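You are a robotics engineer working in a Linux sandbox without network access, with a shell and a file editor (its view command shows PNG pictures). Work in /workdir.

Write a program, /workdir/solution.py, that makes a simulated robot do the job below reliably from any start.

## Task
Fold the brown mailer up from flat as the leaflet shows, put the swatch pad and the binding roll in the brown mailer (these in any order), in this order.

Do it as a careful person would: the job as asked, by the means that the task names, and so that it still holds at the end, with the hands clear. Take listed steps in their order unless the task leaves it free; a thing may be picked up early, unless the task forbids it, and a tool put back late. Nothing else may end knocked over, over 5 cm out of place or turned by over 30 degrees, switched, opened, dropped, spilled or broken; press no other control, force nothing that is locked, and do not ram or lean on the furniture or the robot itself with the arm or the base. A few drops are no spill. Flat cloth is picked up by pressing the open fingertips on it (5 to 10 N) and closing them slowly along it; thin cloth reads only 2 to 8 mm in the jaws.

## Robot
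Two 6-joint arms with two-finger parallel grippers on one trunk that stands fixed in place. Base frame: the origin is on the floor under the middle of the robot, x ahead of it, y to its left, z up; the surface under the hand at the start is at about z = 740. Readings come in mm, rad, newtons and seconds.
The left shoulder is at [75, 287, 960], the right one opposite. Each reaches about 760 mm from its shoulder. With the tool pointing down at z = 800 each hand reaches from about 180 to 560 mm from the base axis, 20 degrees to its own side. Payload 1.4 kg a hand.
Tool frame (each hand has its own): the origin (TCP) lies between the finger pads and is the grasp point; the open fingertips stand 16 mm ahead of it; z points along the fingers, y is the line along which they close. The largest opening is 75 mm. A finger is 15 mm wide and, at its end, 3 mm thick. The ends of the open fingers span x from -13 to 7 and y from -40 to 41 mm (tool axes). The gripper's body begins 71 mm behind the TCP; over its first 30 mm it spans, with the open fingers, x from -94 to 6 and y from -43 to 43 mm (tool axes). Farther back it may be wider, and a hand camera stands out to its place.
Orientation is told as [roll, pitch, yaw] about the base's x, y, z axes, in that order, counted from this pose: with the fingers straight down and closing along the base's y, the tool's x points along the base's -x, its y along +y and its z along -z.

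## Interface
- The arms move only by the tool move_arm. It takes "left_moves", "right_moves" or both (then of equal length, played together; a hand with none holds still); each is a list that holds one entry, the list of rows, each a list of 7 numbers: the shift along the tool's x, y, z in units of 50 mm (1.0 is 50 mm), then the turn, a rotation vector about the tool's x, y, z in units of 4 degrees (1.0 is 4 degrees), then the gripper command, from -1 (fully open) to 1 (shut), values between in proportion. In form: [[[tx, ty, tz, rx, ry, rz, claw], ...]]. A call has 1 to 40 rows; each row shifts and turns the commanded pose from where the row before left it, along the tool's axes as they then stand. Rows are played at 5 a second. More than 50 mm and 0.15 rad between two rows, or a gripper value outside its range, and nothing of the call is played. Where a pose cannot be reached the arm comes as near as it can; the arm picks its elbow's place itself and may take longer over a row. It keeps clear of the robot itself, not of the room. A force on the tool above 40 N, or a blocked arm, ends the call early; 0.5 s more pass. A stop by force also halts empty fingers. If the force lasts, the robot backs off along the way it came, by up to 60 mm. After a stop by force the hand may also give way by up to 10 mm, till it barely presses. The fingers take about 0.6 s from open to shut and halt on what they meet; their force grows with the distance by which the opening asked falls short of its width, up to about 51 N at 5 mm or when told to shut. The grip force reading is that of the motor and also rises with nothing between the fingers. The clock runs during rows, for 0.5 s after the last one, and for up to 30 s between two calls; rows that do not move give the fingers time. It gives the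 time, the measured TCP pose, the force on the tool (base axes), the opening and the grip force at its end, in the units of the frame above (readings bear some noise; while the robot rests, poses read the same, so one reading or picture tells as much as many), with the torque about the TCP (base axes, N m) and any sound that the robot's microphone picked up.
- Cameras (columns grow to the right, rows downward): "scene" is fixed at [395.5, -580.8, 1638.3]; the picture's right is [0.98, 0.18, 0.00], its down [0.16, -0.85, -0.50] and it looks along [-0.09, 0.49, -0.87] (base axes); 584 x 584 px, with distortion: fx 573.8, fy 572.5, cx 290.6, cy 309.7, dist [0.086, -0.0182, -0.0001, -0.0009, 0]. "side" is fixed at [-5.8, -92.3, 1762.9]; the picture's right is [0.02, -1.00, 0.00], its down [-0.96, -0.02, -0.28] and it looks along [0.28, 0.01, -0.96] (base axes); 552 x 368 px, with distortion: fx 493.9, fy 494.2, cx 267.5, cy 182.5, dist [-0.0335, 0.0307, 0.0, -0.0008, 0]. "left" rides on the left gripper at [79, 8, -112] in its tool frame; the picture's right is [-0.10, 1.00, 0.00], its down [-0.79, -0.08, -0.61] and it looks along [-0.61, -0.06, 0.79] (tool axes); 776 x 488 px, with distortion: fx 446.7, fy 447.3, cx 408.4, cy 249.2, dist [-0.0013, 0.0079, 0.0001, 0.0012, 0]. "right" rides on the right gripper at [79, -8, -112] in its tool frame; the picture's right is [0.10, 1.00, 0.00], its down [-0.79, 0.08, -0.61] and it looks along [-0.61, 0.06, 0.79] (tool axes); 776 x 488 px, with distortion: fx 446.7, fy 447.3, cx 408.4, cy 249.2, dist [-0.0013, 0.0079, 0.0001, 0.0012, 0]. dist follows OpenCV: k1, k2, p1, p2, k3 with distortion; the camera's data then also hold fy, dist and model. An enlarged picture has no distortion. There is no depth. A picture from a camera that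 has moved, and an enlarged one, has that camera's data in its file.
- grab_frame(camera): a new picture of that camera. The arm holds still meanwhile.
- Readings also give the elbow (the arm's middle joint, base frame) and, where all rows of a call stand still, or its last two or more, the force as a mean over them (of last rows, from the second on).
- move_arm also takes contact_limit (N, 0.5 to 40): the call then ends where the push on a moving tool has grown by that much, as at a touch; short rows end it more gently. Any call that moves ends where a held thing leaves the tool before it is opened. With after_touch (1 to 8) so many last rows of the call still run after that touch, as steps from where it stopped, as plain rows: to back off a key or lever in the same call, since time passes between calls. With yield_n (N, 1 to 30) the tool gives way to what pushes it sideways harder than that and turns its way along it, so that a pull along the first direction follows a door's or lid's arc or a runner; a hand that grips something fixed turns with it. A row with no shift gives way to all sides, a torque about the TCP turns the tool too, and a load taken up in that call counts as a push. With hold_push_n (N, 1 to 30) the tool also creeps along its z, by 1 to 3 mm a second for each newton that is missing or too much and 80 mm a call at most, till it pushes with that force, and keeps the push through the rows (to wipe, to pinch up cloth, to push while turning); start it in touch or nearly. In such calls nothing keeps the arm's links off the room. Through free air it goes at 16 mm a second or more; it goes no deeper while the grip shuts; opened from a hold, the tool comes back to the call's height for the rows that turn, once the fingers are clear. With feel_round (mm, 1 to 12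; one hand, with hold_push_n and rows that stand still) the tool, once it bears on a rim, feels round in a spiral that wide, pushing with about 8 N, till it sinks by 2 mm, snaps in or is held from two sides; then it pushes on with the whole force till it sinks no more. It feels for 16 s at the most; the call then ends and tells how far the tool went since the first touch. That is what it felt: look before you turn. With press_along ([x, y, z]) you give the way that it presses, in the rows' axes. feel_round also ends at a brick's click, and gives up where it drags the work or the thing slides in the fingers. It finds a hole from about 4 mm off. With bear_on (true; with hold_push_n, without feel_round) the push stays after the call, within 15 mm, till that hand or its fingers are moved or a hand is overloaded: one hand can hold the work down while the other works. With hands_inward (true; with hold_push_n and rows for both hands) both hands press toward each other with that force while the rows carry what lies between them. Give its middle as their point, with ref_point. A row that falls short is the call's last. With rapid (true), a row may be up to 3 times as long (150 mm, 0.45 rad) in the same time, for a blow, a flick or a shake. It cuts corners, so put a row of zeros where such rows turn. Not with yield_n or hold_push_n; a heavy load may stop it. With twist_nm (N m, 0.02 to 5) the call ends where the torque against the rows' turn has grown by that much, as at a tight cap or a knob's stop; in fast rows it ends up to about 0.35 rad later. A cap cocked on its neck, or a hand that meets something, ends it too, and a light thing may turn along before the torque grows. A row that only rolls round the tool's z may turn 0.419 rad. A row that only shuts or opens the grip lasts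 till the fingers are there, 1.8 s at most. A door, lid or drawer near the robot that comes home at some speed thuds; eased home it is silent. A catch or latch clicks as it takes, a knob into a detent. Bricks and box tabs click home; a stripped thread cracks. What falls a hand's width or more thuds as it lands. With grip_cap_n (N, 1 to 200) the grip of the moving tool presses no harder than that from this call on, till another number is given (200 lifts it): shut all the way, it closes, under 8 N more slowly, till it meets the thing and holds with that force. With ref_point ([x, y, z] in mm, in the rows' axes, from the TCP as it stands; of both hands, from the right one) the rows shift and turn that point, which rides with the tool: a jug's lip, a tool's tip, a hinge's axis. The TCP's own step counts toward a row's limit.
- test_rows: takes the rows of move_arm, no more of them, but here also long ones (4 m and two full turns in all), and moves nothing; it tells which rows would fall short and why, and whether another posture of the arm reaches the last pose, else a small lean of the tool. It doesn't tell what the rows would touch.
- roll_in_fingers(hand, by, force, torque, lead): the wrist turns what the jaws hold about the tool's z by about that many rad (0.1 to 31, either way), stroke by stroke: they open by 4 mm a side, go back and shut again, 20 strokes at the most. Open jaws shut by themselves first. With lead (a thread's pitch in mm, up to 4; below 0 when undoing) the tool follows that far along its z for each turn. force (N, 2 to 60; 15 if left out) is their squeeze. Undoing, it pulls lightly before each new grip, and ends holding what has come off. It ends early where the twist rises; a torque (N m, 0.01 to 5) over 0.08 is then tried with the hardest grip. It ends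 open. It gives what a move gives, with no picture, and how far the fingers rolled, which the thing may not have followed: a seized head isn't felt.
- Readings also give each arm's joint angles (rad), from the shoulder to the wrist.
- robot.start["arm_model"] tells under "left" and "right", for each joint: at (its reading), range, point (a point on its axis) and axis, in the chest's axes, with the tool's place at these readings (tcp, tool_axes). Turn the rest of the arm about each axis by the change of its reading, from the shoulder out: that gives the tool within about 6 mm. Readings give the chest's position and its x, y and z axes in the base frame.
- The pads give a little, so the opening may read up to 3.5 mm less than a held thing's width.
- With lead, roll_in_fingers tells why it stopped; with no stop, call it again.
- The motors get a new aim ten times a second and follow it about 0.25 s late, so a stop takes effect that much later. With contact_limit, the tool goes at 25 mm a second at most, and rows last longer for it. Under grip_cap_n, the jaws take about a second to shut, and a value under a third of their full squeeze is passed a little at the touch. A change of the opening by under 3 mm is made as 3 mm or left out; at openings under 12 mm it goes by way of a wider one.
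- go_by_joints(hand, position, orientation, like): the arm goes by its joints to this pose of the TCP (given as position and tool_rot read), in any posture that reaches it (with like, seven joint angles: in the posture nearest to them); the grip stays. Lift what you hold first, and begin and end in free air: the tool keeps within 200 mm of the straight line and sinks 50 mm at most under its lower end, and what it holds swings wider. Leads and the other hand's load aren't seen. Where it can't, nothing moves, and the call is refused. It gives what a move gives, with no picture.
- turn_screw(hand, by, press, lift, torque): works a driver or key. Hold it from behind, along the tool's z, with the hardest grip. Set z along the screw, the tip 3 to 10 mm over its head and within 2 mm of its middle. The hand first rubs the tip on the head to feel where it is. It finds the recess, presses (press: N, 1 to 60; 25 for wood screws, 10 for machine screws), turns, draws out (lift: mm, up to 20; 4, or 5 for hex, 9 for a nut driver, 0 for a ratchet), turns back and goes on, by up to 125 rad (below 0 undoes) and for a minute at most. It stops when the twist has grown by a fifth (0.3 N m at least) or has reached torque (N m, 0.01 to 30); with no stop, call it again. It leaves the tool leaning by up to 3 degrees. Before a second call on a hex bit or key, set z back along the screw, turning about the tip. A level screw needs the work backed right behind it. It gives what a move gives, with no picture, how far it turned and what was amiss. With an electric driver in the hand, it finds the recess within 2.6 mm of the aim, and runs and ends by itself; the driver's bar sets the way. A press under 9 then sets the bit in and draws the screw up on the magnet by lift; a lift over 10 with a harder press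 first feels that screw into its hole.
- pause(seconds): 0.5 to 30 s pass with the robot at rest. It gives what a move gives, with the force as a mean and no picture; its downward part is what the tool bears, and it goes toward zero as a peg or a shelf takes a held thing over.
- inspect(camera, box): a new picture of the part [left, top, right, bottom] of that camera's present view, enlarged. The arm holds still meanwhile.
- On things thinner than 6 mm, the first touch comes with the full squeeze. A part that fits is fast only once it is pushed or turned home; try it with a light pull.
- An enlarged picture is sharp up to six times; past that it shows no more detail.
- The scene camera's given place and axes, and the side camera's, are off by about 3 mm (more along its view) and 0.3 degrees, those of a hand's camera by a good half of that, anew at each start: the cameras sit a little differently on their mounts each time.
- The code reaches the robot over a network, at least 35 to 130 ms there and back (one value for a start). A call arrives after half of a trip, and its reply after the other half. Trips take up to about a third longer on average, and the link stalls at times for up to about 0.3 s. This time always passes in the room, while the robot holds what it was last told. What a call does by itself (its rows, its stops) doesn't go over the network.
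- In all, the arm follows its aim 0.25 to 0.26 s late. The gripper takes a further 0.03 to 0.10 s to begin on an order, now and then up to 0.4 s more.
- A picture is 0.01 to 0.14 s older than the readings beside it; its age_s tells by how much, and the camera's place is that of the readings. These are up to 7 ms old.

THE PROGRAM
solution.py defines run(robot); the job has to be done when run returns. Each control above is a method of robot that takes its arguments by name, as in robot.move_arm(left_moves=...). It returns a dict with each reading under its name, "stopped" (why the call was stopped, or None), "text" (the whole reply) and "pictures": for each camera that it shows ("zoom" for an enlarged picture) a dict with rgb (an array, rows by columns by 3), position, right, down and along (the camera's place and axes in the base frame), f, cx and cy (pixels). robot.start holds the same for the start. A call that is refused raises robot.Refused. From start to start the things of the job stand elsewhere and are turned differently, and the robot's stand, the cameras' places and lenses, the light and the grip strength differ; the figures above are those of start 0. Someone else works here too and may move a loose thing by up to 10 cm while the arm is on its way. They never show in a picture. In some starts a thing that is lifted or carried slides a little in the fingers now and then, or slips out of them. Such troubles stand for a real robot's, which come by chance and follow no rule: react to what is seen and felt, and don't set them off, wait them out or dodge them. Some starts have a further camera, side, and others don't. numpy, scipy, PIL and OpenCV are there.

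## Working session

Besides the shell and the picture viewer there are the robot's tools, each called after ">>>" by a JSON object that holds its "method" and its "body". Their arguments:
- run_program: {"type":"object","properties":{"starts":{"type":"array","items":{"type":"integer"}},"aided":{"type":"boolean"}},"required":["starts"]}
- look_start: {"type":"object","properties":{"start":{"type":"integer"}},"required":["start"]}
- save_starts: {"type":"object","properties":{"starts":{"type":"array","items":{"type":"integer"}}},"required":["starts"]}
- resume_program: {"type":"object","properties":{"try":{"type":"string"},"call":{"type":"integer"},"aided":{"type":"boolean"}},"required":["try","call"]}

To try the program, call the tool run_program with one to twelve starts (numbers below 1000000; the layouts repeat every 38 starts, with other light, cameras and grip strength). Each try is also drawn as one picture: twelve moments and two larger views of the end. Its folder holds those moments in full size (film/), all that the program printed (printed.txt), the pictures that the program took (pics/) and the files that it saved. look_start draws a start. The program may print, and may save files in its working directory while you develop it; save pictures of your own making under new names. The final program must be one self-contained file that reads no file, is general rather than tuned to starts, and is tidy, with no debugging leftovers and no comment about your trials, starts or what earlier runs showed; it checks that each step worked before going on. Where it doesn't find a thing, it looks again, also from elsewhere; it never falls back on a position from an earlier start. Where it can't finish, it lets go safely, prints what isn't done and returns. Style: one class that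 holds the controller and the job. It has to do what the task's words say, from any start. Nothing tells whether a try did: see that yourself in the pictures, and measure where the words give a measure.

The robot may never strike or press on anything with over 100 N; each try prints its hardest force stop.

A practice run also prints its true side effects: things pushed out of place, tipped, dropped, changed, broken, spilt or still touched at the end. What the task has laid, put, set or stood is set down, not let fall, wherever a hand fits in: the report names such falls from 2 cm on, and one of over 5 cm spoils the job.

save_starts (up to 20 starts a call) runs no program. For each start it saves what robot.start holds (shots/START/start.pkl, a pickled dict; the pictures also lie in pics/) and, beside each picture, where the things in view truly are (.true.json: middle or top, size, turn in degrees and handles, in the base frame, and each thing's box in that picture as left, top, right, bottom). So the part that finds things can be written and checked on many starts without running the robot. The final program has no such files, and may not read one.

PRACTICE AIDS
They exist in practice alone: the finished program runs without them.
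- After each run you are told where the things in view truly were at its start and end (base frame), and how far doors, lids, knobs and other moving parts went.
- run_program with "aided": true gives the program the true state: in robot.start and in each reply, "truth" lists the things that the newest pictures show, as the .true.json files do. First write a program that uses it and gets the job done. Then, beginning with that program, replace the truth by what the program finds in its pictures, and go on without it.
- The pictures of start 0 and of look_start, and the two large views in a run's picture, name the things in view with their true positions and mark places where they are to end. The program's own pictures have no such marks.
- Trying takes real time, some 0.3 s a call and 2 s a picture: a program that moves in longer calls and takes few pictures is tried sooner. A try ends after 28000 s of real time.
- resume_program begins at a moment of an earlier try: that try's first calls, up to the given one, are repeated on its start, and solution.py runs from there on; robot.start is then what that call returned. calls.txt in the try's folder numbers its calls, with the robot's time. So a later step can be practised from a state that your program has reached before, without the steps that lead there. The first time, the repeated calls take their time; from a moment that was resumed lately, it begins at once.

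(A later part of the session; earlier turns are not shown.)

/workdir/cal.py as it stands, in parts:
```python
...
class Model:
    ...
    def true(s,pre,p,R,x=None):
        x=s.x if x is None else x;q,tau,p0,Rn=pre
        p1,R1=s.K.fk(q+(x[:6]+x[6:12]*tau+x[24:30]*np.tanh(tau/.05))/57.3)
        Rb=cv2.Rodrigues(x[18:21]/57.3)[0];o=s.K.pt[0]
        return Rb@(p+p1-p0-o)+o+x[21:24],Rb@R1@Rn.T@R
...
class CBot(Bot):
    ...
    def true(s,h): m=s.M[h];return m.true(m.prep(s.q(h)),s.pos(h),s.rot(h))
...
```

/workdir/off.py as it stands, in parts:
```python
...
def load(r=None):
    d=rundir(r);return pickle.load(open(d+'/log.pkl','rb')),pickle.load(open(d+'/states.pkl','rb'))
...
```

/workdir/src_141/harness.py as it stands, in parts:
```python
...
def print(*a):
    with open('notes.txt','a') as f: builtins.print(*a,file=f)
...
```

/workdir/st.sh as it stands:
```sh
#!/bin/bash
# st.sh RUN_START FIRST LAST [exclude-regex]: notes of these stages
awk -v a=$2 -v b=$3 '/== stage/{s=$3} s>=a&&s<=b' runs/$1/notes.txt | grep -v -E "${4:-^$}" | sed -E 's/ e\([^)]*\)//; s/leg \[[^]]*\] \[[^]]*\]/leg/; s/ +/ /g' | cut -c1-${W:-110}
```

```bash
cd /workdir; W=130 ./st.sh 141_start61 2 2 | head -70
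```

```text
== stage 2 at 189.4
[190] look29 n183 a0.97 front:2/0: l(-69,220,150) F(-1,0,-1) g0/39 
[194] look30 n69 a0.94 : l(-88,63,87) F(-1,0,-1) g70/0 M[-1 -3 0] 
[198] down 4 [-55.7 66. 4.2]: l(-91,66,6) F(1,-1,20) g70/0 M[-1 -3 0] 
[200] probe3.9 [-57.7 67.3 4.1]: l(-85,67,6) F(1,-1,22) g55/0 M[-2 -3 0] 
[203] probe2.6 [-58.8 67.3 3.8]: l(-86,67,5) F(2,-2,22) g55/0 M[-3 -3 0] 
[205] probe1.3 [-59.5 66.9 4.2]: l(-87,67,5) F(-1,0,21) g55/0 M[-4 -3 0] 
[207] probe-0.0 [-61.6 67.2 3.5]: l(-88,67,4) F(1,-1,22) g53/0 M[-5 -3 0] 
[213] down 4 [-62. 65.9 4.3]: l(-97,66,6) F(1,-1,19) g70/0 M[-5 -3 0] 
[215] probe3.9 [-63.6 67.6 3.9]: l(-91,68,5) F(1,0,22) g55/0 M[-6 -3 0] 
[217] probe2.6 [-65.5 67.5 4. ]: l(-92,68,5) F(1,0,21) g53/0 M[-8 -4 0] 
[219] probe1.3 [-66.5 67.4 3.6]: l(-94,67,4) F(0,-1,22) g56/0 M[-9 -4 0] 
[222] probe-0.0 [-68.5 67.1 3.6]: l(-96,67,4) F(3,-1,22) g54/8 M[-10 -4 0] 
[228] down 4 [-52.2 66.5 3.9]: l(-87,66,6) F(1,0,22) g70/0 M[-10 -3 0] 
[233] down 4 [-55. 64.6 4.2]: l(-89,65,6) F(2,-2,21) g69/0 M[-10 -3 0] 
[235] probe3.9 [-56.3 66.2 4.3]: l(-83,66,6) F(0,0,20) g54/0 M[-11 -3 0] 
[238] probe2.6 [-58.2 65.9 3.9]: l(-85,66,5) F(1,0,22) g53/0 M[-12 -3 0] 
[240] probe1.3 [-59.3 65.7 4.1]: l(-87,66,5) F(0,0,21) g55/0 M[-14 -3 1] 
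[242] probe-0.0 [-60.3 66.1 4.1]: l(-88,66,4) F(-1,-2,23) g55/0 M[-15 -3 1] 
[248] down 4 [-67. 65.3 4.3]: l(-102,65,6) F(1,1,18) g70/0 M[-14 -3 1] 
[254] down 4 [-63.5 64.1 4.1]: l(-98,64,6) F(1,-1,20) g70/0 M[-14 -3 1] 
[256] probe3.9 [-66.2 66.1 3.6]: l(-92,66,5) F(0,0,22) g52/0 M[-15 -3 1] 
[258] probe2.6 [-68.2 65.3 3.7]: l(-94,65,5) F(0,-1,23) g52/0 M[-17 -3 1] 
[261] probe1.3 [-69. 66. 3.5]: l(-96,66,4) F(-1,-3,24) g55/0 M[-18 -3 1] 
[266] down 4 [-53.7 66.9 3.5]: l(-89,67,6) F(1,0,22) g70/0 M[-17 -2 1] 
[272] down 4 [-55.4 66. 3.6]: l(-90,66,6) F(0,-1,22) g70/0 M[-17 -1 1] 
[274] probe3.9 [-57.1 65.5 4.1]: l(-83,65,5) F(1,0,21) g53/1 M[-18 -1 1] 
[276] probe2.6 [-59.2 65.9 3.8]: l(-86,66,4) F(1,-1,21) g53/0 M[-20 -1 1] 
[279] probe1.3 [-59.5 65.4 4.2]: l(-87,65,5) F(-1,-1,21) g55/0 M[-21 -1 1] 
[282] probe-0.0 [-61.8 65.9 3.8]: l(-88,66,4) F(0,-1,20) g53/4 M[-22 -1 1] 
[287] down 4 [-61.2 64.5 4. ]: l(-97,64,6) F(1,0,21) g71/0 M[-22 -1 1] 
[289] probe3.9 [-64.8 66.1 3.8]: l(-91,66,5) F(1,-1,21) g53/0 M[-24 -1 1] 
[292] probe2.6 [-64.9 65.5 3.7]: l(-92,65,5) F(0,-1,21) g55/0 M[-25 -1 1] 
[294] probe1.3 [-67. 66. 3.3]: l(-95,66,4) F(1,-1,23) g55/0 M[-27 -1 1] 
[295] TROUBLE the finger does not catch the rim of the front wall: l(-95,68,14) F(1,-1,-1) g59/0 M[-26 1 1] 
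[301] true: l(-71,223,148) F(3,0,0) g59/0 M[-26 1 1] 
[303] look31 n175 a0.97 : l(-44,221,150) F(0,0,0) g59/0 M[-4 1 0] 
[304] look32 n221 a0.97 front:1/0: l(-67,221,150) F(2,0,2) g59/0 
[308] look33 n67 a0.95 : l(-89,62,87) F(-1,0,0) g70/0 M[-1 -2 0] 
[312] down 3 [-57.2 65.9 4. ]: l(-92,66,6) F(1,0,22) g70/0 
[314] probe3.2 [-59. 65.7 4.1]: l(-86,66,5) F(1,-1,22) g55/0 M[-2 -2 0] 
[317] probe1.9 [-59.6 66.4 4.3]: l(-87,66,5) F(1,-1,21) g55/0 M[-4 -3 0] 
[320] probe0.6 [-61.9 66.1 3.7]: l(-88,66,4) F(1,0,21) g53/1 M[-5 -3 0] 
[322] probe-0.7 [-62.9 66.6 3.7]: l(-90,67,4) F(1,-1,23) g54/1 M[-5 -3 0] 
[327] down 3 [-61.5 65.3 4.1]: l(-97,65,6) F(1,0,20) g71/0 M[-5 -3 0] 
[330] probe3.2 [-63.7 65.8 4.1]: l(-90,66,5) F(0,-2,22) g53/0 M[-7 -3 0] 
[332] probe1.9 [-64.7 66.3 4.2]: l(-92,66,5) F(1,-1,21) g56/0 M[-8 -3 0] 
[335] probe0.6 [-66.7 66.8 3.7]: l(-93,67,4) F(1,-1,21) g52/1 M[-10 -3 0] 
[340] down 3 [-51.6 65.7 4.4]: l(-87,66,6) F(2,-1,19) g70/0 M[-9 -2 0] 
[346] down 3 [-54.4 65.1 4.2]: l(-89,65,6) F(2,-1,18) g70/0 M[-8 -1 0] 
[348] probe3.2 [-56.8 66.2 4. ]: l(-84,66,5) F(0,-1,21) g55/0 M[-10 -2 0] 
[350] probe1.9 [-58.1 67.2 4. ]: l(-85,67,5) F(1,-1,22) g54/0 M[-11 -2 0] 
[352] probe0.6 [-59.4 66.7 3.8]: l(-87,67,4) F(-1,-1,24) g55/0 M[-12 -2 1] 
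[354] probe-0.7 [-60.7 67.2 3.3]: l(-88,67,3) F(0,-2,24) g54/2 M[-13 -2 1] 
[360] down 3 [-65.8 65.8 4.3]: l(-101,66,6) F(0,1,20) g71/0 M[-13 -1 0] 
[366] down 3 [-62.9 65.3 4.1]: l(-98,65,6) F(0,0,22) g70/0 M[-12 -1 0] 
[368] probe3.2 [-64.6 65.6 4.5]: l(-92,66,5) F(1,-2,19) g55/0 M[-14 -1 0] 
[370] probe1.9 [-66.2 65.3 4. ]: l(-94,65,4) F(1,0,22) g55/0 M[-15 -1 1] 
[372] probe0.6 [-67.3 65. 4.2]: l(-95,65,4) F(0,-1,22) g55/1 M[-16 -1 1] 
[375] probe-0.7 [-71.6 65.1 3.5]: l(-98,65,3) F(0,-1,23) g54/2 M[-17 -1 1] 
[380] down 3 [-53.3 64.3 4. ]: l(-88,64,6) F(1,0,21) g70/0 M[-17 -1 1] 
[386] down 3 [-56. 65.1 4.2]: l(-90,65,6) F(1,-1,18) g69/0 M[-17 -1 1] 
[388] probe3.2 [-57.9 65.8 4. ]: l(-85,66,5) F(0,0,21) g54/0 M[-18 0 1] 
[390] probe1.9 [-60. 66.4 3.6]: l(-87,66,4) F(0,0,22) g53/0 M[-19 -1 1] 
[393] probe0.6 [-61.5 66.1 3.9]: l(-88,66,4) F(0,-1,22) g53/0 M[-21 -1 1] 
[398] down 3 [-59.7 65.9 4. ]: l(-95,66,6) F(0,0,19) g71/0 M[-20 0 1] 
[401] probe3.2 [-62.9 66.9 3.8]: l(-91,67,5) F(1,-1,19) g56/0 M[-21 0 1] 
[403] probe1.9 [-64.4 66.7 4. ]: l(-92,67,5) F(1,-1,21) g55/0 M[-23 0 1] 
[405] probe0.6 [-65.7 66.2 3.9]: l(-94,66,4) F(1,-1,21) g56/1 M[-24 0 1] 
[407] TROUBLE the finger does not catch the rim of the front wall: l(-92,67,14) F(0,0,-1) g60/0 M[-23 1 1] 
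```

```bash
cd /workdir; cat k.sh kk.sh; for s in 47 53 62 68 56; do ./k.sh 141_start$s 2; done 2>&1 | cut -c1-260
```

```text
#!/bin/bash
# k.sh RUN_START STAGE: the lifts of a crease, one line each
awk -v a=$2 '/== stage/{s=$3} s==a' runs/$1/notes.txt | python3 -c "
import sys,re
out='';last=''
for l in sys.stdin:
    g=re.search(r' g(\d+)/(\d+)',l);F=re.search(r'F\((-?\d+),(-?\d+),(-?\d+)',l);a=re.search(r' (?:back|front)=(-?\d+)',l)
    if a: ang=a.group(1)
    m=re.match(r'\[\d+\] (probe|roll)(\S+) \[\s*(\S+)\s+(\S+)\s+(\S+?)\s*\]',l)
    if m and m.group(1)=='probe': last=f'P{m.group(2)}:u{abs(float(m.group(3))):.0f} v{float(m.group(4)):.0f} z{float(m.group(5)):.0f} g{g.group(1)}'
    elif m:
        out+=(last+' | ' if last else '')+f'r{m.group(2)} u{abs(float(m.group(3))):.0f} g{g.group(1)}/{g.group(2)} f{F.group(1)} a{a.group(1) if a else \"\"}; ';last=''
    elif 'look' in l and out: print(out,'=>',re.search(r'(back|front):(\S+)',l).group(2) if re.search(r'(back|front):',l) else '');out=''
"
for r in "$@"; do for d in runs/$r*; do r=${d#runs/}; echo "# $r"; ./k.sh $r 2; ./k.sh $r 3; echo -n "downs $(grep -c down runs/$r/notes.txt) "; awk '/== stage/{s=$3} s==2||s==3' runs/$r/notes.txt | grep -oE "TROUBLE.{30}|M\[[^]]*\]" | uniq | tr '\n' ' '; echo; done; done
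P-4.0:u63 v66 z5 g61 | r-4 u63 g61/8 f-8 a; r0 u63 g61/14 f-7 a5; r5 u63 g61/14 f-7 a10; r10 u64 g60/15 f-6 a14; r10 u68 g44/0 f-4 a0;  => 
P-4.0:u63 v67 z5 g64 | r-4 u63 g63/15 f-5 a; r0 u62 g63/14 f-8 a5; r5 u63 g63/13 f-8 a10; r10 u64 g63/14 f-6 a15; r10 u68 g56/25 f-4 a13; r14 u71 g42/0 f-3 a0;  => 
P-3.9:u63 v67 z4 g62 | r-4 u62 g62/12 f-7 a; r1 u63 g62/10 f-7 a5; r5 u63 g62/14 f-8 a10; r10 u64 g61/13 f-8 a15; r10 u70 g41/0 f-4 a0;  => 
P-4.0:u61 v67 z6 g63 | r-4 u61 g63/9 f-6 a; r0 u61 g63/15 f-7 a5; r5 u62 g63/14 f-7 a10; r10 u62 g63/15 f-6 a15; r10 u68 g55/26 f-4 a13; r14 u69 g54/23 f-5 a16; r18 u70 g54/23 f-5 a20; r23 u70 g54/23 f-4 a25; r28 u71 g42/0 f-3 a6;  => 
P-0.7:u60 v67 z6 g63 | r-1 u60 g63/11 f-6 a; r4 u61 g63/10 f-7 a12; r8 u61 g63/15 f-6 a17; r13 u62 g62/15 f-5 a21; r13 u66 g53/24 f-4 a16; r17 u67 g53/24 f-4 a20; r22 u66 g53/24 f-4 a24; r26 u67 g53/24 f-4 a28; r31 u66 g53/24 f-3 a32; r35 u66 g53/23 f-3 a37; r
P-2.7:u57 v68 z8 g64 | r-3 u58 g63/13 f-8 a; r2 u58 g63/12 f-9 a5; r6 u59 g63/15 f-8 a10; r11 u59 g63/15 f-8 a15; r11 u64 g46/0 f-4 a0;  => 
P-2.7:u57 v68 z8 g64 | r-3 u59 g64/8 f-8 a; r2 u60 g64/15 f-9 a5; r6 u59 g64/13 f-8 a10; r11 u60 g64/14 f-8 a15; r11 u62 g41/0 f-5 a0;  => 
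P-2.7:u58 v68 z8 g64 | r-3 u60 g64/13 f-9 a; r2 u60 g63/12 f-9 a6; r6 u60 g63/15 f-8 a10; r11 u60 g63/15 f-8 a16; r11 u66 g46/0 f-4 a1;  => 
P-1.4:u57 v69 z8 g63 | r-1 u59 g63/13 f-8 a; r3 u60 g63/12 f-8 a7; r8 u60 g63/14 f-8 a12; r12 u60 g62/15 f-6 a17; r12 u64 g41/0 f-2 a2;  => 
P-1.7:u58 v69 z8 g63 | r-2 u60 g63/10 f-7 a; r3 u60 g63/15 f-6 a7; r7 u60 g63/14 f-8 a12; r12 u60 g63/15 f-5 a17; r12 u64 g41/0 f-5 a1;  => 
P-1.2:u57 v69 z8 g63 | r-1 u59 g63/12 f-9 a; r3 u60 g63/11 f-8 a7; r8 u60 g62/15 f-8 a12; r12 u60 g62/15 f-6 a17; r12 u66 g54/25 f-7 a; r17 u66 g54/25 f-7 a19; r21 u67 g54/26 f-6 a24; r26 u67 g54/24 f-5 a28; r30 u67 g54/24 f-4 a32; r35 u67 g54/24 f-3 a37; r39 
P-4.0:u62 v68 z5 g64 | r-4 u63 g64/12 f-9 a; r0 u64 g64/10 f-7 a5; r5 u63 g63/16 f-8 a10; r10 u64 g63/14 f-7 a15; r10 u66 g42/0 f-2 a0;  => 
P-4.0:u61 v65 z5 g63 | r-4 u63 g63/17 f-9 a; r0 u63 g63/16 f-8 a6; r5 u64 g62/14 f-7 a11; r10 u64 g62/13 f-8 a15; r10 u68 g41/0 f-6 a0;  => 
P-4.0:u63 v66 z5 g62 | r-4 u64 g62/14 f-8 a; r0 u65 g62/13 f-8 a6; r5 u65 g61/12 f-7 a11; r10 u66 g61/11 f-7 a16; r10 u70 g56/15 f-6 a; r14 u72 g55/27 f-8 a19; r18 u72 g55/27 f-7 a23; r23 u73 g54/24 f-6 a28; r28 u73 g54/24 f-6 a33; r32 u74 g54/23 f-5 a37; r36 
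P-2.7:u60 v66 z4 g64 | r-3 u60 g64/8 f-8 a; r2 u61 g64/15 f-6 a5; r6 u61 g64/14 f-8 a10; r11 u62 g63/15 f-8 a16; r11 u66 g44/0 f-4 a1;  => 
P-2.7:u61 v66 z4 g63 | r-3 u61 g63/11 f-8 a; r2 u61 g63/10 f-8 a6; r6 u62 g62/15 f-8 a11; r11 u62 g62/13 f-7 a16; r11 u68 g55/26 f-5 a; r15 u69 g55/25 f-7 a18; r20 u69 g55/25 f-8 a23; r24 u70 g54/27 f-6 a28; r29 u70 g54/27 f-7 a32; r33 u70 g54/26 f-5 a36; r38 
P-2.7:u60 v68 z7 g63 | r-3 u63 g63/11 f-10 a; r2 u63 g62/11 f-9 a6; r6 u64 g62/15 f-8 a10; r11 u64 g62/14 f-7 a16; r11 u67 g41/0 f-3 a0;  => 
P-2.7:u62 v67 z6 g62 | r-3 u63 g62/11 f-8 a; r2 u63 g62/10 f-9 a6; r6 u64 g62/15 f-9 a11; r11 u64 g62/14 f-8 a16; r11 u70 g55/26 f-8 a; r15 u71 g55/26 f-7 a18; r20 u71 g55/26 f-6 a22; r24 u72 g54/24 f-6 a27; r29 u72 g54/23 f-4 a31; r33 u72 g54/24 f-5 a36; r38 
```

```bash
cd /workdir; for s in 44 47 53 55 56 62 63 65 67 68; do echo "#$s"; ./k.sh 141_start$s 3 | sed -E 's/ f-?[0-9]+ / /g; s/; /;/g'; done 2>&1 | cut -c1-300; echo; for s in 10 4 2 3; do echo "#134_$s front"; ./k.sh 134_start$s 2| sed -E 's/ f-?[0-9]+ / /g; s/; /;/g'; done | cut -c1-300
```

```text
#44
P-3.9:u63 v116 z7 g60 | r-4 u64 g56/8 a;r1 u64 g56/15 a4;r5 u64 g56/14 a8;r10 u64 g56/13 a12;r10 u69 g51/26 a;r14 u69 g51/26 a16;r19 u68 g51/25 a20;r23 u69 g51/25 a24;r28 u69 g51/24 a29;r32 u68 g51/24 a33;r37 u68 g51/24 a38; => 10/11:
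#47
P-2.4:u58 v117 z6 g62 | r-2 u59 g61/15 a;r2 u58 g61/14 a4;r7 u58 g60/13 a9;r11 u58 g60/15 a13;r11 u67 g51/26 a;r16 u66 g51/26 a15;r20 u66 g51/25 a20;r25 u66 g51/24 a24;r29 u66 g51/26 a28;r34 u65 g51/25 a33;r38 u65 g51/27 a37; => 10/11:
#53
P-2.7:u65 v117 z8 g56 | r-3 u64 g56/10 a;r2 u63 g56/10 a5;r6 u63 g56/14 a9;r11 u63 g56/13 a14;r11 u68 g51/24 a;r15 u68 g51/24 a17;r20 u67 g51/24 a21;r24 u67 g51/23 a25;r29 u66 g51/25 a30;r33 u66 g51/25 a34;r38 u65 g51/25 a38; => 14/15:
#55
P-2.7:u60 v118 z8 g62 | r-3 u67 g57/10 a;r2 u68 g57/8 a5;r6 u68 g56/17 a10;r11 u69 g56/15 a14;r11 u74 g43/0 a0; => 
P-2.7:u60 v119 z9 g62 | r-3 u63 g62/8 a;r2 u63 g62/17 a5;r6 u64 g62/16 a10;r11 u64 g62/14 a14;r11 u73 g53/13 a;r15 u75 g51/23 a17;r20 u75 g51/22 a22;r24 u76 g51/30 a25;r29 u76 g51/30 a30;r33 u76 g51/30 a34;r38 u74 g51/29 a39; => 10/12:
#56
P-2.7:u58 v116 z6 g62 | r-3 u64 g55/16 a;r2 u65 g55/15 a4;r6 u65 g55/14 a9;r11 u66 g54/16 a13;r11 u68 g51/27 a;r15 u68 g51/26 a17;r20 u68 g51/26 a21;r24 u67 g51/26 a25;r29 u67 g51/26 a30;r33 u67 g51/27 a34;r38 u67 g51/26 a38; => 14/14:
#62
P-2.7:u62 v116 z6 g58 | r-3 u61 g58/12 a;r2 u61 g58/11 a5;r6 u61 g58/16 a10;r11 u61 g58/14 a14;r11 u68 g51/28 a;r15 u67 g51/27 a17;r20 u67 g51/27 a21;r24 u66 g51/27 a26;r29 u66 g51/27 a30;r33 u66 g51/28 a35;r38 u65 g51/28 a39; => 11/12:
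#63
P-2.6:u58 v117 z6 g60 | r-3 u58 g59/10 a;r2 u58 g59/10 a4;r6 u57 g59/15 a9;r11 u57 g59/13 a13;r11 u65 g51/16 a;r15 u64 g51/25 a16;r20 u63 g51/25 a20;r24 u63 g51/25 a25;r29 u63 g51/25 a29;r33 u63 g51/26 a34;r38 u63 g51/26 a38; => 10/12:
#65
P-2.6:u65 v116 z8 g59 | r-3 u66 g58/14 a;r2 u66 g58/14 a4;r6 u65 g58/13 a9;r11 u65 g58/16 a14;r11 u72 g51/26 a;r15 u71 g51/27 a16;r20 u71 g51/27 a20;r24 u70 g51/27 a25;r29 u70 g51/26 a29;r33 u69 g51/27 a33;r38 u68 g51/27 a38; => 14/14:
#67
P-2.7:u59 v114 z6 g62 | r-3 u62 g62/14 a;r2 u62 g61/13 a4;r6 u62 g61/11 a9;r11 u63 g61/17 a14;r11 u73 g51/24 a;r15 u74 g51/25 a16;r20 u74 g51/25 a21;r24 u74 g51/25 a25;r29 u74 g51/24 a30;r33 u74 g51/25 a34;r38 u74 g51/24 a38; => 10/11:
#68
P-2.7:u59 v115 z4 g61 | r-3 u59 g60/9 a;r2 u59 g59/16 a4;r6 u60 g59/14 a9;r11 u60 g59/13 a14;r11 u68 g51/17 a;r15 u67 g51/27 a16;r20 u68 g51/26 a20;r24 u67 g51/26 a25;r29 u67 g51/27 a29;r33 u68 g51/26 a34;r38 u67 g51/26 a38; => 10/11:

#134_10 front
P-2.7:u62 v66 z4 g64 | r-3 u62 g64/12 a;r2 u63 g64/11 a5;r6 u63 g64/16 a10;r11 u63 g64/14 a15;r15 u68 g58/11 a20;r20 u71 g54/16 a22;r24 u71 g54/15 a26;r29 u71 g41/0 a; => 2/6:
P3.1:u62 v66 z4 g62 | r3 u63 g62/16 a;r8 u63 g62/15 a12;r12 u64 g61/13 a17;r17 u64 g61/15 a22;r21 u68 g55/16 a24;r26 u69 g54/15 a27;r30 u67 g42/0 a; => 5/7:
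P3.8:u60 v67 z4 g63 | r4 u61 g62/16 a;r8 u62 g62/15 a13;r13 u62 g62/13 a18;r17 u68 g55/14 a22;r22 u69 g55/16 a25;r26 u69 g54/14 a30;r31 u69 g54/17 a34;r35 u69 g54/17 a38;r40 u68 g54/16 a43; => 19/20:
#134_4 front
P-1.4:u58 v66 z7 g62 | r-1 u61 g62/14 a;r3 u62 g62/13 a6;r8 u62 g62/13 a10;r12 u63 g61/15 a16;r17 u64 g61/15 a20;r21 u65 g41/0 a5; => 3/5:
P1.4:u60 v68 z7 g60 | r1 u63 g60/10 a;r6 u64 g60/10 a10;r10 u64 g60/14 a15;r15 u65 g60/14 a20;r19 u68 g54/19 a22;r24 u69 g54/19 a26;r28 u68 g54/19 a30;r33 u69 g54/19 a35;r37 u69 g54/19 a39; => 16/17:
#134_2 front
P-2.7:u58 v67 z4 g63 | r-3 u59 g63/8 a;r2 u60 g62/17 a5;r6 u60 g62/15 a10;r11 u60 g62/14 a15;r15 u61 g62/16 a19;r20 u63 g59/16 a24;r24 u68 g54/16 a27;r29 u68 g54/16 a30;r33 u68 g54/16 a35;r38 u68 g54/16 a39; => 17/18:
#134_3 front
P-2.6:u66 v67 z8 g62 | r-3 u66 g61/14 a;r2 u68 g61/13 a5;r6 u68 g61/12 a10;r11 u69 g61/15 a15;r15 u70 g60/16 a20;r20 u72 g58/12 a24;r24 u77 g54/15 a27;r29 u78 g54/16 a31;r33 u78 g54/15 a35;r38 u78 g54/14 a40; => 17/17:
```

```bash
cd /workdir; W=120 ./st.sh 141_start55 2 2 | head -48; W=120 ./st.sh 141_start67 2 2 | head -24; cat runs/141_start57/notes.txt | head -5 | cut -c1-200
```

```text
== stage 2 at 152.4
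[153] look28 n198 a0.98 front:-0/0: l(-70,217,150) F(-2,-2,0) g0/46 
[157] look29 n68 a0.97 : l(-90,61,86) F(1,0,0) g71/0 M[-2 -5 0] 
[161] down 2 [-53.1 67.8 7.7]: l(-88,68,9) F(-1,-3,22) g71/0 M[-2 -5 0] 
[167] down 2 [-55. 67.2 7.8]: l(-90,67,9) F(0,-1,22) g70/0 M[ 0 -4 0] 
[169] probe2.5 [-56.6 67.1 7.9]: l(-84,67,8) F(0,-2,21) g55/0 M[-1 -4 0] 
[171] probe1.2 [-57.6 67. 8. ]: l(-85,67,8) F(-2,-1,24) g55/0 M[-2 -4 0] 
[174] probe-0.1 [-59.1 66.6 8.4]: l(-87,67,8) F(0,0,21) g55/6 M[-3 -4 0] 
[176] probe-1.4 [-60. 67. 8.]: l(-89,67,7) F(-1,-1,26) g57/20 M[-4 -3 0] 
[178] probe-2.7 [-60.9 67.7 7.6]: l(-89,68,6) F(-1,-2,26) g57/14 M[-4 -3 0] 
[184] down 2 [-62.1 65.3 7.8]: l(-97,65,9) F(0,-1,19) g70/0 
[186] probe2.5 [-63.7 66.1 8.1]: l(-91,66,9) F(0,-1,22) g54/0 M[-4 -2 0] 
[188] probe1.2 [-65.8 66.4 7.9]: l(-93,66,8) F(-1,0,23) g54/0 M[-5 -2 0] 
[191] probe-0.1 [-66.1 66.8 8. ]: l(-94,67,7) F(0,-2,22) g55/0 M[-6 -2 1] 
[193] probe-1.4 [-66.7 67.3 7.9]: l(-94,67,7) F(-1,-2,23) g55/0 M[-6 -1 1] 
[195] probe-2.7 [-67.7 68.2 7.6]: l(-95,68,6) F(-3,-2,26) g54/10 M[-7 0 1] 
[201] down 2 [-51.4 64.2 7.5]: l(-87,64,8) F(-1,-1,22) g71/0 M[-5 1 1] 
[206] down 2 [-54.3 66.1 7.7]: l(-89,66,9) F(-1,-2,23) g69/0 M[-4 2 1] 
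[208] probe2.5 [-56.2 66.1 7.6]: l(-83,66,8) F(0,-2,21) g54/0 M[-5 2 1] 
[211] probe1.2 [-57.1 65.7 8. ]: l(-84,66,8) F(-1,-1,21) g54/0 M[-6 1 1] 
[213] probe-0.1 [-59.5 66.5 6.7]: l(-86,67,6) F(-2,-3,26) g54/0 M[-7 1 1] 
[218] down 2 [-66.5 65.3 7.7]: l(-102,65,9) F(-2,-3,23) g71/0 M[-5 3 1] 
[224] down 2 [-64.3 65.1 7.6]: l(-99,65,9) F(-1,-2,21) g69/0 M[-3 5 0] 
[226] probe2.5 [-66.7 65.7 7.5]: l(-93,66,8) F(0,-1,22) g54/0 M[-6 5 0] 
[228] probe1.2 [-68.7 65.6 7.1]: l(-95,66,7) F(-1,-2,23) g53/0 M[-7 5 1] 
[231] probe-0.1 [-68. 65.8 7.9]: l(-96,66,8) F(-2,-1,24) g55/0 M[-7 6 1] 
[233] probe-1.4 [-68.2 66.2 8. ]: l(-96,66,7) F(-2,-2,22) g55/0 M[-8 6 1] 
[235] probe-2.7 [-68. 67. 7.8]: l(-95,67,6) F(-1,-3,22) g55/0 M[-7 6 1] 
[238] TROUBLE a move ended early (stopped in row 4 (left hand): the force on the tool passed its limit at 40 N (the read
[244] true: l(-71,223,148) F(-3,0,0) g54/0 M[-9 7 1] 
[246] look30 n235 a0.97 : l(-61,215,150) F(0,0,1) g54/0 
[247] look31 n240 a0.97 front:-1/0: l(-69,218,150) F(1,0,-1) g54/0 
[251] look32 n67 a0.97 : l(-89,62,86) F(1,1,0) g70/0 M[-2 -5 0] 
[255] down 2 [-53.8 67.4 7.5]: l(-89,67,9) F(-1,-3,24) g70/0 M[-2 -4 0] 
[261] down 2 [-55.6 66.1 7.6]: l(-91,66,8) F(0,-1,19) g70/0 M[-1 -4 0] 
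[263] probe2.5 [-56.9 66.6 8.6]: l(-84,67,9) F(1,-1,19) g55/0 M[-2 -4 0] 
[265] probe1.2 [-57.7 66.8 8.1]: l(-85,67,8) F(0,-2,23) g55/0 M[-3 -4 0] 
[267] probe-0.1 [-59.1 66.8 7.8]: l(-86,67,7) F(-1,-2,25) g55/0 M[-4 -4 0] 
[270] probe-1.4 [-60.3 66.7 8.3]: l(-88,67,7) F(-2,-2,27) g56/18 M[-4 -4 0] 
[272] probe-2.7 [-64. 67.6 7. ]: l(-92,68,6) F(-2,-1,29) g55/8 M[-6 -4 0] 
[278] down 2 [-62.2 65. 7.7]: l(-97,65,9) F(1,-2,17) g70/0 M[-5 -3 0] 
[280] probe2.5 [-63.4 66.6 7.9]: l(-91,67,8) F(2,-1,21) g55/0 M[-6 -3 0] 
[282] probe1.2 [-65.4 66.5 7.3]: l(-93,67,7) F(0,-1,23) g55/0 M[-7 -3 0] 
[284] probe-0.1 [-66.3 66.5 7.6]: l(-94,67,7) F(-1,-3,22) g55/0 M[-8 -4 0] 
[286] probe-1.4 [-67. 66.4 7.7]: l(-95,66,7) F(-3,-3,31) g56/20 M[-9 -4 0] 
[289] probe-2.7 [-68.1 66.1 7.3]: l(-96,66,6) F(-1,-3,26) g55/17 M[-9 -4 0] 
[294] down 2 [-49.9 65.1 8.2]: l(-85,65,9) F(-1,-1,20) g70/0 M[-8 -2 0] 
[300] down 2 [-55. 66. 7.8]: l(-89,66,9) F(-1,-1,20) g69/0 M[-7 -2 0] 
== stage 2 at 156.6
[157] look28 n198 a0.97 front:-1/0: l(-70,220,151) F(-3,-1,-1) g0/40 
[161] look29 n70 a0.94 : l(-89,64,88) F(2,-2,-1) g70/0 
[165] down 2 [-55.5 63.7 6.3]: l(-91,64,8) F(-1,0,23) g70/0 
[168] probe2.5 [-56.4 64.4 6.4]: l(-84,64,7) F(0,-1,20) g55/0 
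[170] probe1.2 [-57.3 64. 6.5]: l(-85,64,7) F(0,0,20) g55/0 
[172] probe-0.1 [-60.8 65.5 5.6]: l(-87,66,5) F(0,-1,22) g53/4 M[-3 -1 1] 
[178] down 2 [-61.7 65.7 6.1]: l(-97,66,7) F(0,-3,22) g71/0 M[-3 -1 0] 
[180] probe2.5 [-63.3 65.2 6.3]: l(-90,65,7) F(0,-2,22) g53/0 M[-4 -1 0] 
[182] probe1.2 [-63.6 65.1 6.3]: l(-91,65,6) F(-1,-1,21) g55/0 M[-5 -1 1] 
[184] probe-0.1 [-64. 65.1 6.3]: l(-93,65,6) F(-1,-2,22) g58/14 M[-5 -1 1] 
[187] probe-1.4 [-63.9 64.7 6.4]: l(-93,65,5) F(-2,-2,22) g58/14 M[-5 -1 1] 
[189] probe-2.7 [-66.3 65.8 5.9]: l(-95,66,4) F(-1,-2,24) g58/9 M[-6 -1 1] 
[191] probe-4.0 [-69.6 65.4 5.8]: l(-97,66,4) F(1,-1,23) g54/1 M[-5 -1 1] 
[196] down 2 [-52.5 63.7 6.1]: l(-88,64,8) F(-1,-1,23) g71/0 M[-3 -1 0] 
[202] down 2 [-54.7 65.6 5.8]: l(-90,66,7) F(0,-2,22) g71/0 
[204] probe2.5 [-55.8 64.6 6.4]: l(-83,65,7) F(1,-1,21) g55/0 M[-4 -1 0] 
[206] probe1.2 [-56.8 65. 6.2]: l(-84,65,6) F(-2,-2,23) g55/0 M[-5 -1 1] 
[209] probe-0.1 [-59.5 64.8 6.2]: l(-87,65,6) F(1,-1,24) g55/7 M[-5 -1 1] 
[211] probe-1.4 [-57.9 64.6 6.1]: l(-89,65,5) F(-3,-2,22) g63/9 M[-5 -1 1] 
[213] probe-2.7 [-58.2 64.9 6.3]: l(-90,65,5) F(-3,-1,23) g63/9 M[-5 0 1] 
[216] TROUBLE a move ended early (stopped in row 8 (left hand): the force on the tool passed its limit at 40 N (the read
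[222] true: l(-71,222,147) F(-2,0,-1) g54/0 M[-4 1 0] 
[224] look30 n228 a0.97 : l(-66,220,150) F(0,0,0) g54/0 
== stage 0 at 0.0
survey [333.1  88.8  23.1] gauge [-11.2  -1.8   0.6] cpu 42
[67] TROUBLE a move ended early (left hand out of reach, approached as far as the arm can): l(-52,220,165) e(0,0,0) F(0,0,0) g75/0   
survey [332.3  88.6  23. ] gauge [-12.   -2.    0.5] cpu 35
[133] TROUBLE a move ended early (left hand out of reach, approached as far as the arm can): l(-48,216,162) e(0,0,0) F(1,0,0) g75/0   
```

```bash
cd /workdir; cat src/a3_room.py; sed -n 1,60p src/a2_eye.py
```

```text
def cells(xs, ys, z):
    return np.stack(np.broadcast_arrays(xs[:, None], ys, z), -1)


def seek_thing(view, name, centre, far):
    """The pose of the thing that best matches a view within that far, and how well (0 to 1)."""
    ticks = np.arange(-far - 60, far + 61, 2.0)
    plane = cells(centre[0] + ticks, centre[1] + ticks, TABLE + THINGS[name][2])
    colour = sample(view.colour, project(view, plane))
    (red, green, blue), chroma = cv2.split(colour), chroma_of(colour)
    white = np.clip((green - 115) / 40, 0, 1) * (chroma < 0.1) * ((chroma > -0.1) | (green > 190))
    navy = (blue > 1.3 * green) & (green < 125) & (green < 1.3 * red)
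    offsets = cells(*[np.arange(-60, 61, 2.0)] * 2, 0)

    def match(mask, *parts):
        template = sum(weight * where / where.sum() for weight, where in parts)
        return cv2.matchTemplate(np.float32(mask), np.float32(template), cv2.TM_CCORR)

    def roll_scores(_):
        radius = np.linalg.norm(offsets, axis=-1)
        return match((red > 1.5 * green) & (red > 1.3 * blue), (-0.3, radius < 11),
                     (1, (radius > 15) & (radius < 27)), (-0.5, (radius > 28) & (radius < 34)))

    def pad_scores(yaw):
        along, across, _ = np.moveaxis(abs(offsets @ spin((0, 0, yaw))), -1, 0)
        beyond = np.maximum(along - 46.5, across - 26.5)
        band = (beyond < 0) & (along < 17)
        ends = match(white, (1, (beyond < 0) & (along > 18)), (-0.3, band),
                     (-0.6, (beyond > 1) & (beyond < 7)))
        return ends * np.minimum(match(navy, (4, band)), 1)

    yaws = np.arange(0, 180, 4 if far < 150 else 10) if name == PAD else [0]
    scores = np.array(list(map(pad_scores if name == PAD else roll_scores, yaws)))
    best, row, column = np.unravel_index(scores.argmax(), scores.shape)
    return vec(*plane[row + 30, column + 30, :2], yaws[best]), scores.max()


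def filled(corners):
    """Points spread over a convex polygon and along its rim."""
    corners, grid = np.array(corners, float), lattice((330, 10), (330, 10))
    rim = [np.linspace(a, b, int(np.linalg.norm(b - a) / 8) + 1, endpoint=False)
           for a, b in zip(corners, np.roll(corners, -1, 0))]
    return np.pad(np.vstack([grid[inside(corners, grid)], *rim]), ((0, 0), (0, 1)))


def moved(points, pose):
    """The points of something that lies on the table at x, y and yaw, in the base frame."""
    return points @ spin((0, 0, pose[2])).T + (pose[0], pose[1], TABLE)


def piled(points, heights):
    return np.vstack([points + height * UP for height in heights])


def nearness(area, pose, points, margin):
    """How far each point comes inside this margin round an area of the mailer's frame."""
    local = (points - (pose[0], pose[1], TABLE)) @ spin((0, 0, pose[2]))
    return np.maximum(margin - area.query(local, distance_upper_bound=margin)[0], 0)


@lru_cache
def hand_balls(opening):
    """Balls that enclose a hand: their centres in the tool's frame, and their radii."""
    finger = ((0, -3, 12, 6), (-3, -2.5, -6, 9), (-19, -2.5, -6, 9), (-7, 1, -29, 13),
              (-36, 1, -29, 13), (-12, 5, -56, 18), (-40, 5, -56, 18), (-68, 5, -56, 18))
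    balls = np.array([(x, s * (opening / 2 + y), z, r) for x, y, z, r in finger for s in (1, -1)]
                     + [(x, y, -85, 22) for x in (-75, -18) for y in (-22, 22)]
                     + [(-44, 0, -135, 32), (-44, 0, -180, 40), (86, 0, -124, 24)])
    return balls[:, :3], balls[:, 3]


HAND_HULL = np.vstack([np.linspace((x, s * y, z), (far_x, s * far_y, far_z), 6) for s in (1, -1)
                       for x, y, z, far_x, far_y, far_z in ((7, 43, 16, 8, 68, -68),
                                                            (-13, 43, 16, -94, 68, -68),
                                                            (104, 20, -112, 100, 20, -135))])
PANEL_POINTS = [filled(panel.corners) for panel in PANELS.values()]
FOOTPRINTS = {ROLL: filled([27 * spin((0, 0, angle))[0, :2] for angle in range(0, 360, 30)]),
              PAD: filled([(46.5, 26.5), (46.5, -26.5), (-46.5, -26.5), (-46.5, 26.5)])}

# Areas of the mailer's frame: the flat blank, where the hands sweep no higher than the things
# before and while the right side is raised, where they come near anything taller, where the
# finished box goes, and the corners of what has to lie on the table.
BLANK = cKDTree(np.vstack(PANEL_POINTS))
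LOW_SWEEP = cKDTree(np.vstack([BLANK.data, filled([(-30, 100), (-30, -240), (-66, -240), (-135, -165),
                                                   (-170, -100), (-170, 100)])]))
SIDE_SWEEP = cKDTree(filled([(66, -100), (62, -230), (25, -290), (-50, -290), (-66, -230),
                             (-66, -100)]))
HIGH_SWEEP = cKDTree(filled([(58, 180), (58, -180), (38, -312), (-130, -318), (-190, -250),
                             (-190, 250), (-130, 318), (38, 312)]))
PACKING_ROOM = filled([(-90, 100), (-90, -130), (40, -130), (110, -185), (300, -185), (300, 100)])
FOOTING = np.array([(u, v, 0) for u, v in ((-64, 103), (-64, -103), (0, 235), (0, -235), (200, 0))])


def chest_gap(place, turn):
    """How far a hand could still move toward the robot; the chest's upper edge is bevelled."""
    x, _, z = (place + HAND_HULL @ turn.T).T
    return (x - CHEST_FRONT + 4 * np.maximum(z - CHEST_TOP, 0)).min()


def card_points(pose, angles):
    return np.vstack([points @ turn.T + shift
                      for points, turn, shift in zip(PANEL_POINTS, *placed(pose, angles))])


def map_table(views, known):
    """The table's edges, the spots where something unknown stands, and these with a margin."""
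    def solid(mask):
        mask = cv2.morphologyEx(np.uint8(mask), cv2.MORPH_OPEN, np.ones((3, 3)))
        _, parts, sizes, _ = cv2.connectedComponentsWithStats(mask)
        return (mask > 0) & (sizes[parts, cv2.CC_STAT_AREA] > 50)

    spots = cells(np.arange(60, 860, 5.0), np.arange(-560, 640, 5.0), TABLE)
    seen = bare = 0
    for view in views:
        near = np.linalg.norm(spots - view.position, axis=-1) < 2.6 * (view.position[2] - TABLE)
        colour = sample(view.colour, project(view, spots))
        bluest = np.percentile(np.append(chroma_of(view.colour)[view.table > 0], 0), 25)
        table = (sample(view.table, project(view, spots)) > 0.5) & (chroma_of(colour) < 0.55 * bluest)
        seen += near & (table | (colour[..., 1] > 75))
        bare += near & table
    covered = cKDTree(known).query(spots, distance_upper_bound=15)[0] < 15
    sure = solid((bare > 1) & (bare > 0.6 * seen))
    _, parts = cv2.connectedComponents(np.uint8(sure | covered))
    edges = ConvexHull(spots[sure & np.isin(parts, parts[covered])][:, :2]).equations
    open_edges = edges[(edges[:, 0] < 0.15) & (edges[:, 1] > -0.15)]
    taken = solid((bare < 0.3 * seen) & ~covered & (inset(open_edges, spots) > 12))
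    return edges, spots[taken], spots[cv2.dilate(np.uint8(taken), np.ones((5, 5))) > 0]


def inset(edges, points):
    """How far points lie inside the table's edges."""
    return -(points[..., :2] @ edges[:, :2].T + edges[:, 2]).max(-1)


def card_edges():
    """Points along every panel's rim: the panel's number, the flat point, the outward normal."""
    found = []
    for number, panel in enumerate(PANELS.values()):
        for a, b in zip(panel.corners, np.roll(panel.corners, -1, 0)):
            length = np.linalg.norm(b - a)
            normal = vec(a[1] - b[1], b[0] - a[0]) / length
            normal *= np.sign(normal @ (a - panel.corners.mean(0)))
            for along in np.arange(3, length - 2, 5):
                found.append((number, *(a + (b - a) * along / length), CARD / 2, *normal, 0))
    found = np.array(found)
    return found[:, 0].astype(int), found[:, 1:4], found[:, 4:]


EDGE_PANEL, EDGE_POINT, EDGE_NORMAL = card_edges()


@lru_cache(64)
def stacked(angle_items):
    return [np.array(part) for part in zip(*fold(dict(angle_items)).values())]


def placed(pose, angles):
    """All panels' turns and shifts in the base frame, for a mailer at x, y and yaw."""
    turns, shifts = stacked(tuple(angles.items()))
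    yaw = spin((0, 0, pose[2]))
    return yaw @ turns, shifts @ yaw.T + (pose[0], pose[1], TABLE)


def chroma_of(colour):
    return (colour[..., 0] - colour[..., 2]) / (colour[..., 0] + colour[..., 2] + 10)


def balanced(colour):
    """The picture with brightness and colour cast set by its bluest and its brownest part."""
    few = colour[::4, ::4]
    (red, green, blue), chroma = cv2.split(few), chroma_of(few) * (few[..., 1] > 40)
    gains = [usual / np.median(few[tint > 0.78 * np.percentile(tint, 98)], 0)
             for usual, tint in ((TABLE_COLOUR, -chroma * (green > 1.1 * red) * (blue < 1.5 * green)),
                                 (CARD_COLOUR, chroma * (green > 0.68 * red) * (green < red)))
             if np.percentile(tint, 98) > 0.08]
    return colour * np.float32(np.mean(gains or [1], 0))


def view_of(picture):
    """A picture with its camera, and with what in it has the colour of card or of the table."""
    colour = balanced(cv2.GaussianBlur(picture['rgb'].astype(np.float32), (0, 0), 0.8))
    (red, green, blue), chroma = cv2.split(colour), chroma_of(colour)
    card = (chroma > 0.1) & (green > 0.62 * red) & (green < 0.94 * red)
    table = (chroma < -0.09) & (green > 0.62 * blue)
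    return View(vec(*picture['position']),
                np.array([picture['right'], picture['down'], picture['along']], float),
                vec(picture['f'], picture.get('fy', picture['f'])),
                vec(picture['cx'], picture['cy']), picture.get('dist', np.zeros(5)),
                colour, card.astype(np.float32), table.astype(np.float32))


def project(view, points):
    """The pixels of points; those far outside the field of view get a pixel off the picture."""
    local = (points - view.position) @ view.axes.T
```

```bash
cd /workdir; grep -E "plan|saw.*roll" runs/141_start56/notes.txt | head -12 | cut -c1-190; grep -E "^\[.*pose " runs/141_start56/notes.txt | cut -c1-150; cat t98.py; grep -n "go_by\|reach" runs/141_start57/calls.txt 2>/dev/null | head -3; ls runs/141_start57/pics | wc -l
```

```text
   saw22 roll [ 198 -194    0] 0.71 err[ 1 -2  0] z756
   saw23 roll [  80 -424    0] 0.00 err[-117 -232    0] z756
   saw24 roll [ 200 -194    0] 0.40 err[ 3 -2  0] z756
[70] plan 32 [12, (0, 0, 21), array([ 388. , -211.7,    0. ])]: r(143,394,170) e(-1,0,0) F(-2,1,0) g75/0   
   saw66 roll [ 202 -193    0] 0.48 err[ 5 -1  0] z756
   saw67 roll [  80 -405    0] 0.00 err[-117 -213    0] z756
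   saw68 roll [314 129   0] 0.25 err[117 321   0] z756
   saw69 roll [ 200 -193    0] 0.37 err[ 3 -1  0] z756
   saw70 roll [ 200 -193    0] 0.39 err[ 3 -1  0] z756
   saw71 roll [ 200 -193    0] 0.78 err[ 3 -1  0] z756
[1157] plan 3199 [29, (90, 0, 21), array([386.3, 159.8,  73.6])]: r(-69,216,151) e(-1,-1,1) F(-2,2,0) g0/43   
   saw81 roll [ 200 -192    0] 0.59 err[ 3 -1  0] z756
[70] pose [272.9 106.3  -2.4] 117.9 goal [389.  125.    5.5] 8.7: r(143,394,170) e(-1,0,0) F(-2,1,0) g75/0   
[143] pose [386.  125.2   5.2] 7.7 goal [389.  125.    5.5] 9.2: l(-68,218,148) e(0,-1,-2) F(1,1,1) g0/40   
[754] TROUBLE a move ended early (stopped in row 4 (left hand): the arm was blocked; the commanded pose is now the measured one): l(130,137,114) e(0,0
import sys,pickle,numpy as np,cv2
from off import *
L=pickle.load(open(f'runs/{sys.argv[1]}/log.pkl','rb'))
ims=[]
for i in map(int,sys.argv[2:]):
    ims.append(cv2.resize(L[i]['pic']['rgb'],None,fx=.7,fy=.7)); print(i,L[i]['view'][0],L[i]['pose'])
cv2.imwrite('v/a.png',np.hstack(ims)[...,::-1])
536
```

```bash
cd /workdir; cat off.py; cat > t130.py <<'EOF'
import pickle,glob,json,numpy as np
rows=[]
for d in sorted(glob.glob('shots/*'),key=lambda s:int(s.split('/')[1])):
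    n=int(d.split('/')[1])
    if n>=38: continue
    T={}
    for f in glob.glob(d+'/pics/*.true.json'):
        t=json.load(open(f));t=t if isinstance(t,list) else t.get('things',t)
        for x in t: T[x['name']]=x
    g=lambda k:(np.round(T[k].get('centre',T[k].get('middle'))[:2]).astype(int).tolist(),T[k].get('yaw')) if k in T else None
    print(n,g('brown mailer'),g('binding roll')[0] if g('binding roll') else None,g('swatch pad'),g('tray')[0] if g('tray') else None)
EOF
python3 t130.py
```

```text
import sys,pickle,glob,time
src=''.join(open('src/'+f).read() for f in('a_head.py','a2_eye.py','a3_room.py','b_arm.py','c_see.py','d_job.py','e_pack.py'));exec(src)
from mont import mont
from PIL import Image
np.set_printoptions(precision=1,suppress=True,linewidth=200)
h=open('src/harness.py').read();exec(h[h.index('def plain'):h.index('class Spy')])
def rundir(r=None):
    R=str(r).split('_')
    return glob.glob(f'runs/{int(R[0]):03d}_'+('start'+R[1] if R[1:] else '*'))[0] if r else sorted(glob.glob('runs/*'))[-1]
def load(r=None):
    d=rundir(r);return pickle.load(open(d+'/log.pkl','rb')),pickle.load(open(d+'/states.pkl','rb'))
def job(state):
    j=MailerJob.__new__(MailerJob);j.__dict__.update(unplain(plain(state)));return j
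def shot_of(e): return e['posture'],view_of(e['pic'])._replace(position=e['mount'][0],axes=e['mount'][1])
def view_at(e): return view_of(e['pic'])._replace(position=e['view'][0],axes=e['view'][1])
def draw(img,view,pose,angles,col=(0,255,0),all_=False):
    img=np.ascontiguousarray(img)
    if all_:
        T,S=placed(pose,angles);P=np.einsum('nij,nj->ni',T[EDGE_PANEL],EDGE_POINT+UP*1.4)+S[EDGE_PANEL]
    else:
        ch,fl=outline(view,pose,angles);P=carried(pose,angles,ch,fl)
    for p in project(view,P):
        if abs(p).max()<3000: cv2.circle(img,(int(p[0]*8),int(p[1]*8)),10,col,-1,cv2.LINE_AA,3)
    return img
def show(ims,n=3,w=520,tags=None):
    ims=[cv2.resize(m,(w,int(w*m.shape[0]/m.shape[1])),interpolation=cv2.INTER_AREA) for m in ims]
    Image.fromarray(mont(ims,n,None,tags or [str(i) for i in range(len(ims))])).save('v/a.png')
0 ([264, 113], -97.0) [259, -192] ([365, -191], 107.0) [289, -385]
1 ([464, 191], -67.0) [468, -134] ([602, -92], 32.0) [489, -335]
2 ([390, 191], -112.0) [303, -205] ([408, -158], 127.0) [389, -385]
3 ([420, 154], -78.0) [319, -153] ([478, -136], 47.0) [439, -335]
4 ([436, 159], -85.0) [261, -79] ([369, -126], 169.0) [389, -335]
5 ([385, 141], -86.0) [434, -136] ([573, -130], -44.0) None
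6 ([307, 126], -84.0) [327, -151] ([514, -92], 66.0) [389, -335]
7 ([434, 243], -45.0) [292, -22] ([412, -35], -41.0) [389, -235]
8 ([382, 163], -110.0) [238, -174] ([409, -99], -134.0) None
9 ([453, 128], -55.0) [350, -105] ([482, -185], -57.0) [389, -385]
10 ([393, 134], -96.0) [474, -136] ([577, -110], -12.0) None
11 ([285, 270], -93.0) [278, -19] ([414, 10], 32.0) [339, -235]
12 ([407, 208], -99.0) [503, -10] ([334, -90], -18.0) [389, -285]
13 ([398, 75], -103.0) [318, -220] ([533, -195], 109.0) None
14 ([280, 227], -80.0) [257, -72] ([390, -61], 25.0) None
15 ([401, 201], -117.0) [345, -84] ([448, -61], 120.0) [389, -335]
16 ([325, 179], -97.0) [338, -111] ([448, -40], 0.0) [389, -285]
17 ([307, 242], -98.0) [340, -98] ([428, 17], 171.0) [389, -285]
18 ([275, 106], -92.0) [200, -192] ([390, -148], -125.0) None
19 ([344, 91], -67.0) [295, -209] ([493, -185], 88.0) [389, -385]
20 ([426, 260], -70.0) [428, -23] ([574, -34], 54.0) [489, -235]
21 ([375, 282], -65.0) [444, -37] ([553, -21], -98.0) [439, -235]
22 ([412, 184], -84.0) [433, -139] ([564, -143], 28.0) [489, -335]
23 ([436, 136], -110.0) [480, -109] ([355, -170], -24.0) [389, -385]
24 ([385, 244], -108.0) [313, -58] ([462, -73], -173.0) [439, -285]
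25 ([410, 125], -78.0) [386, -208] ([557, -105], 164.0) None
26 ([389, 250], -102.0) [305, -24] ([423, -47], -12.0) [339, -285]
27 ([285, 271], -69.0) [224, 48] ([368, -37], -30.0) None
28 ([342, 189], -65.0) [240, -64] ([400, -65], 21.0) [289, -335]
29 ([265, 85], -103.0) [239, -208] ([379, -179], 152.0) None
30 ([376, 54], -74.0) [516, -200] ([343, -251], 157.0) [389, -435]
31 ([422, -22], -70.0) [254, -223] ([375, -246], -159.0) [389, -435]
32 ([431, 223], -82.0) [534, -68] ([384, -93], -40.0) [439, -285]
33 ([336, 229], -64.0) [314, -44] ([467, -79], -155.0) [389, -285]
34 ([424, 209], -54.0) [424, -36] ([333, -49], -80.0) [439, -335]
35 ([397, 164], -110.0) [378, -111] ([499, -118], -173.0) [389, -335]
36 ([214, 140], -79.0) [256, -136] ([375, -80], -64.0) [289, -385]
37 ([415, 170], -71.0) [300, -123] ([465, -104], 13.0) [339, -335]
```

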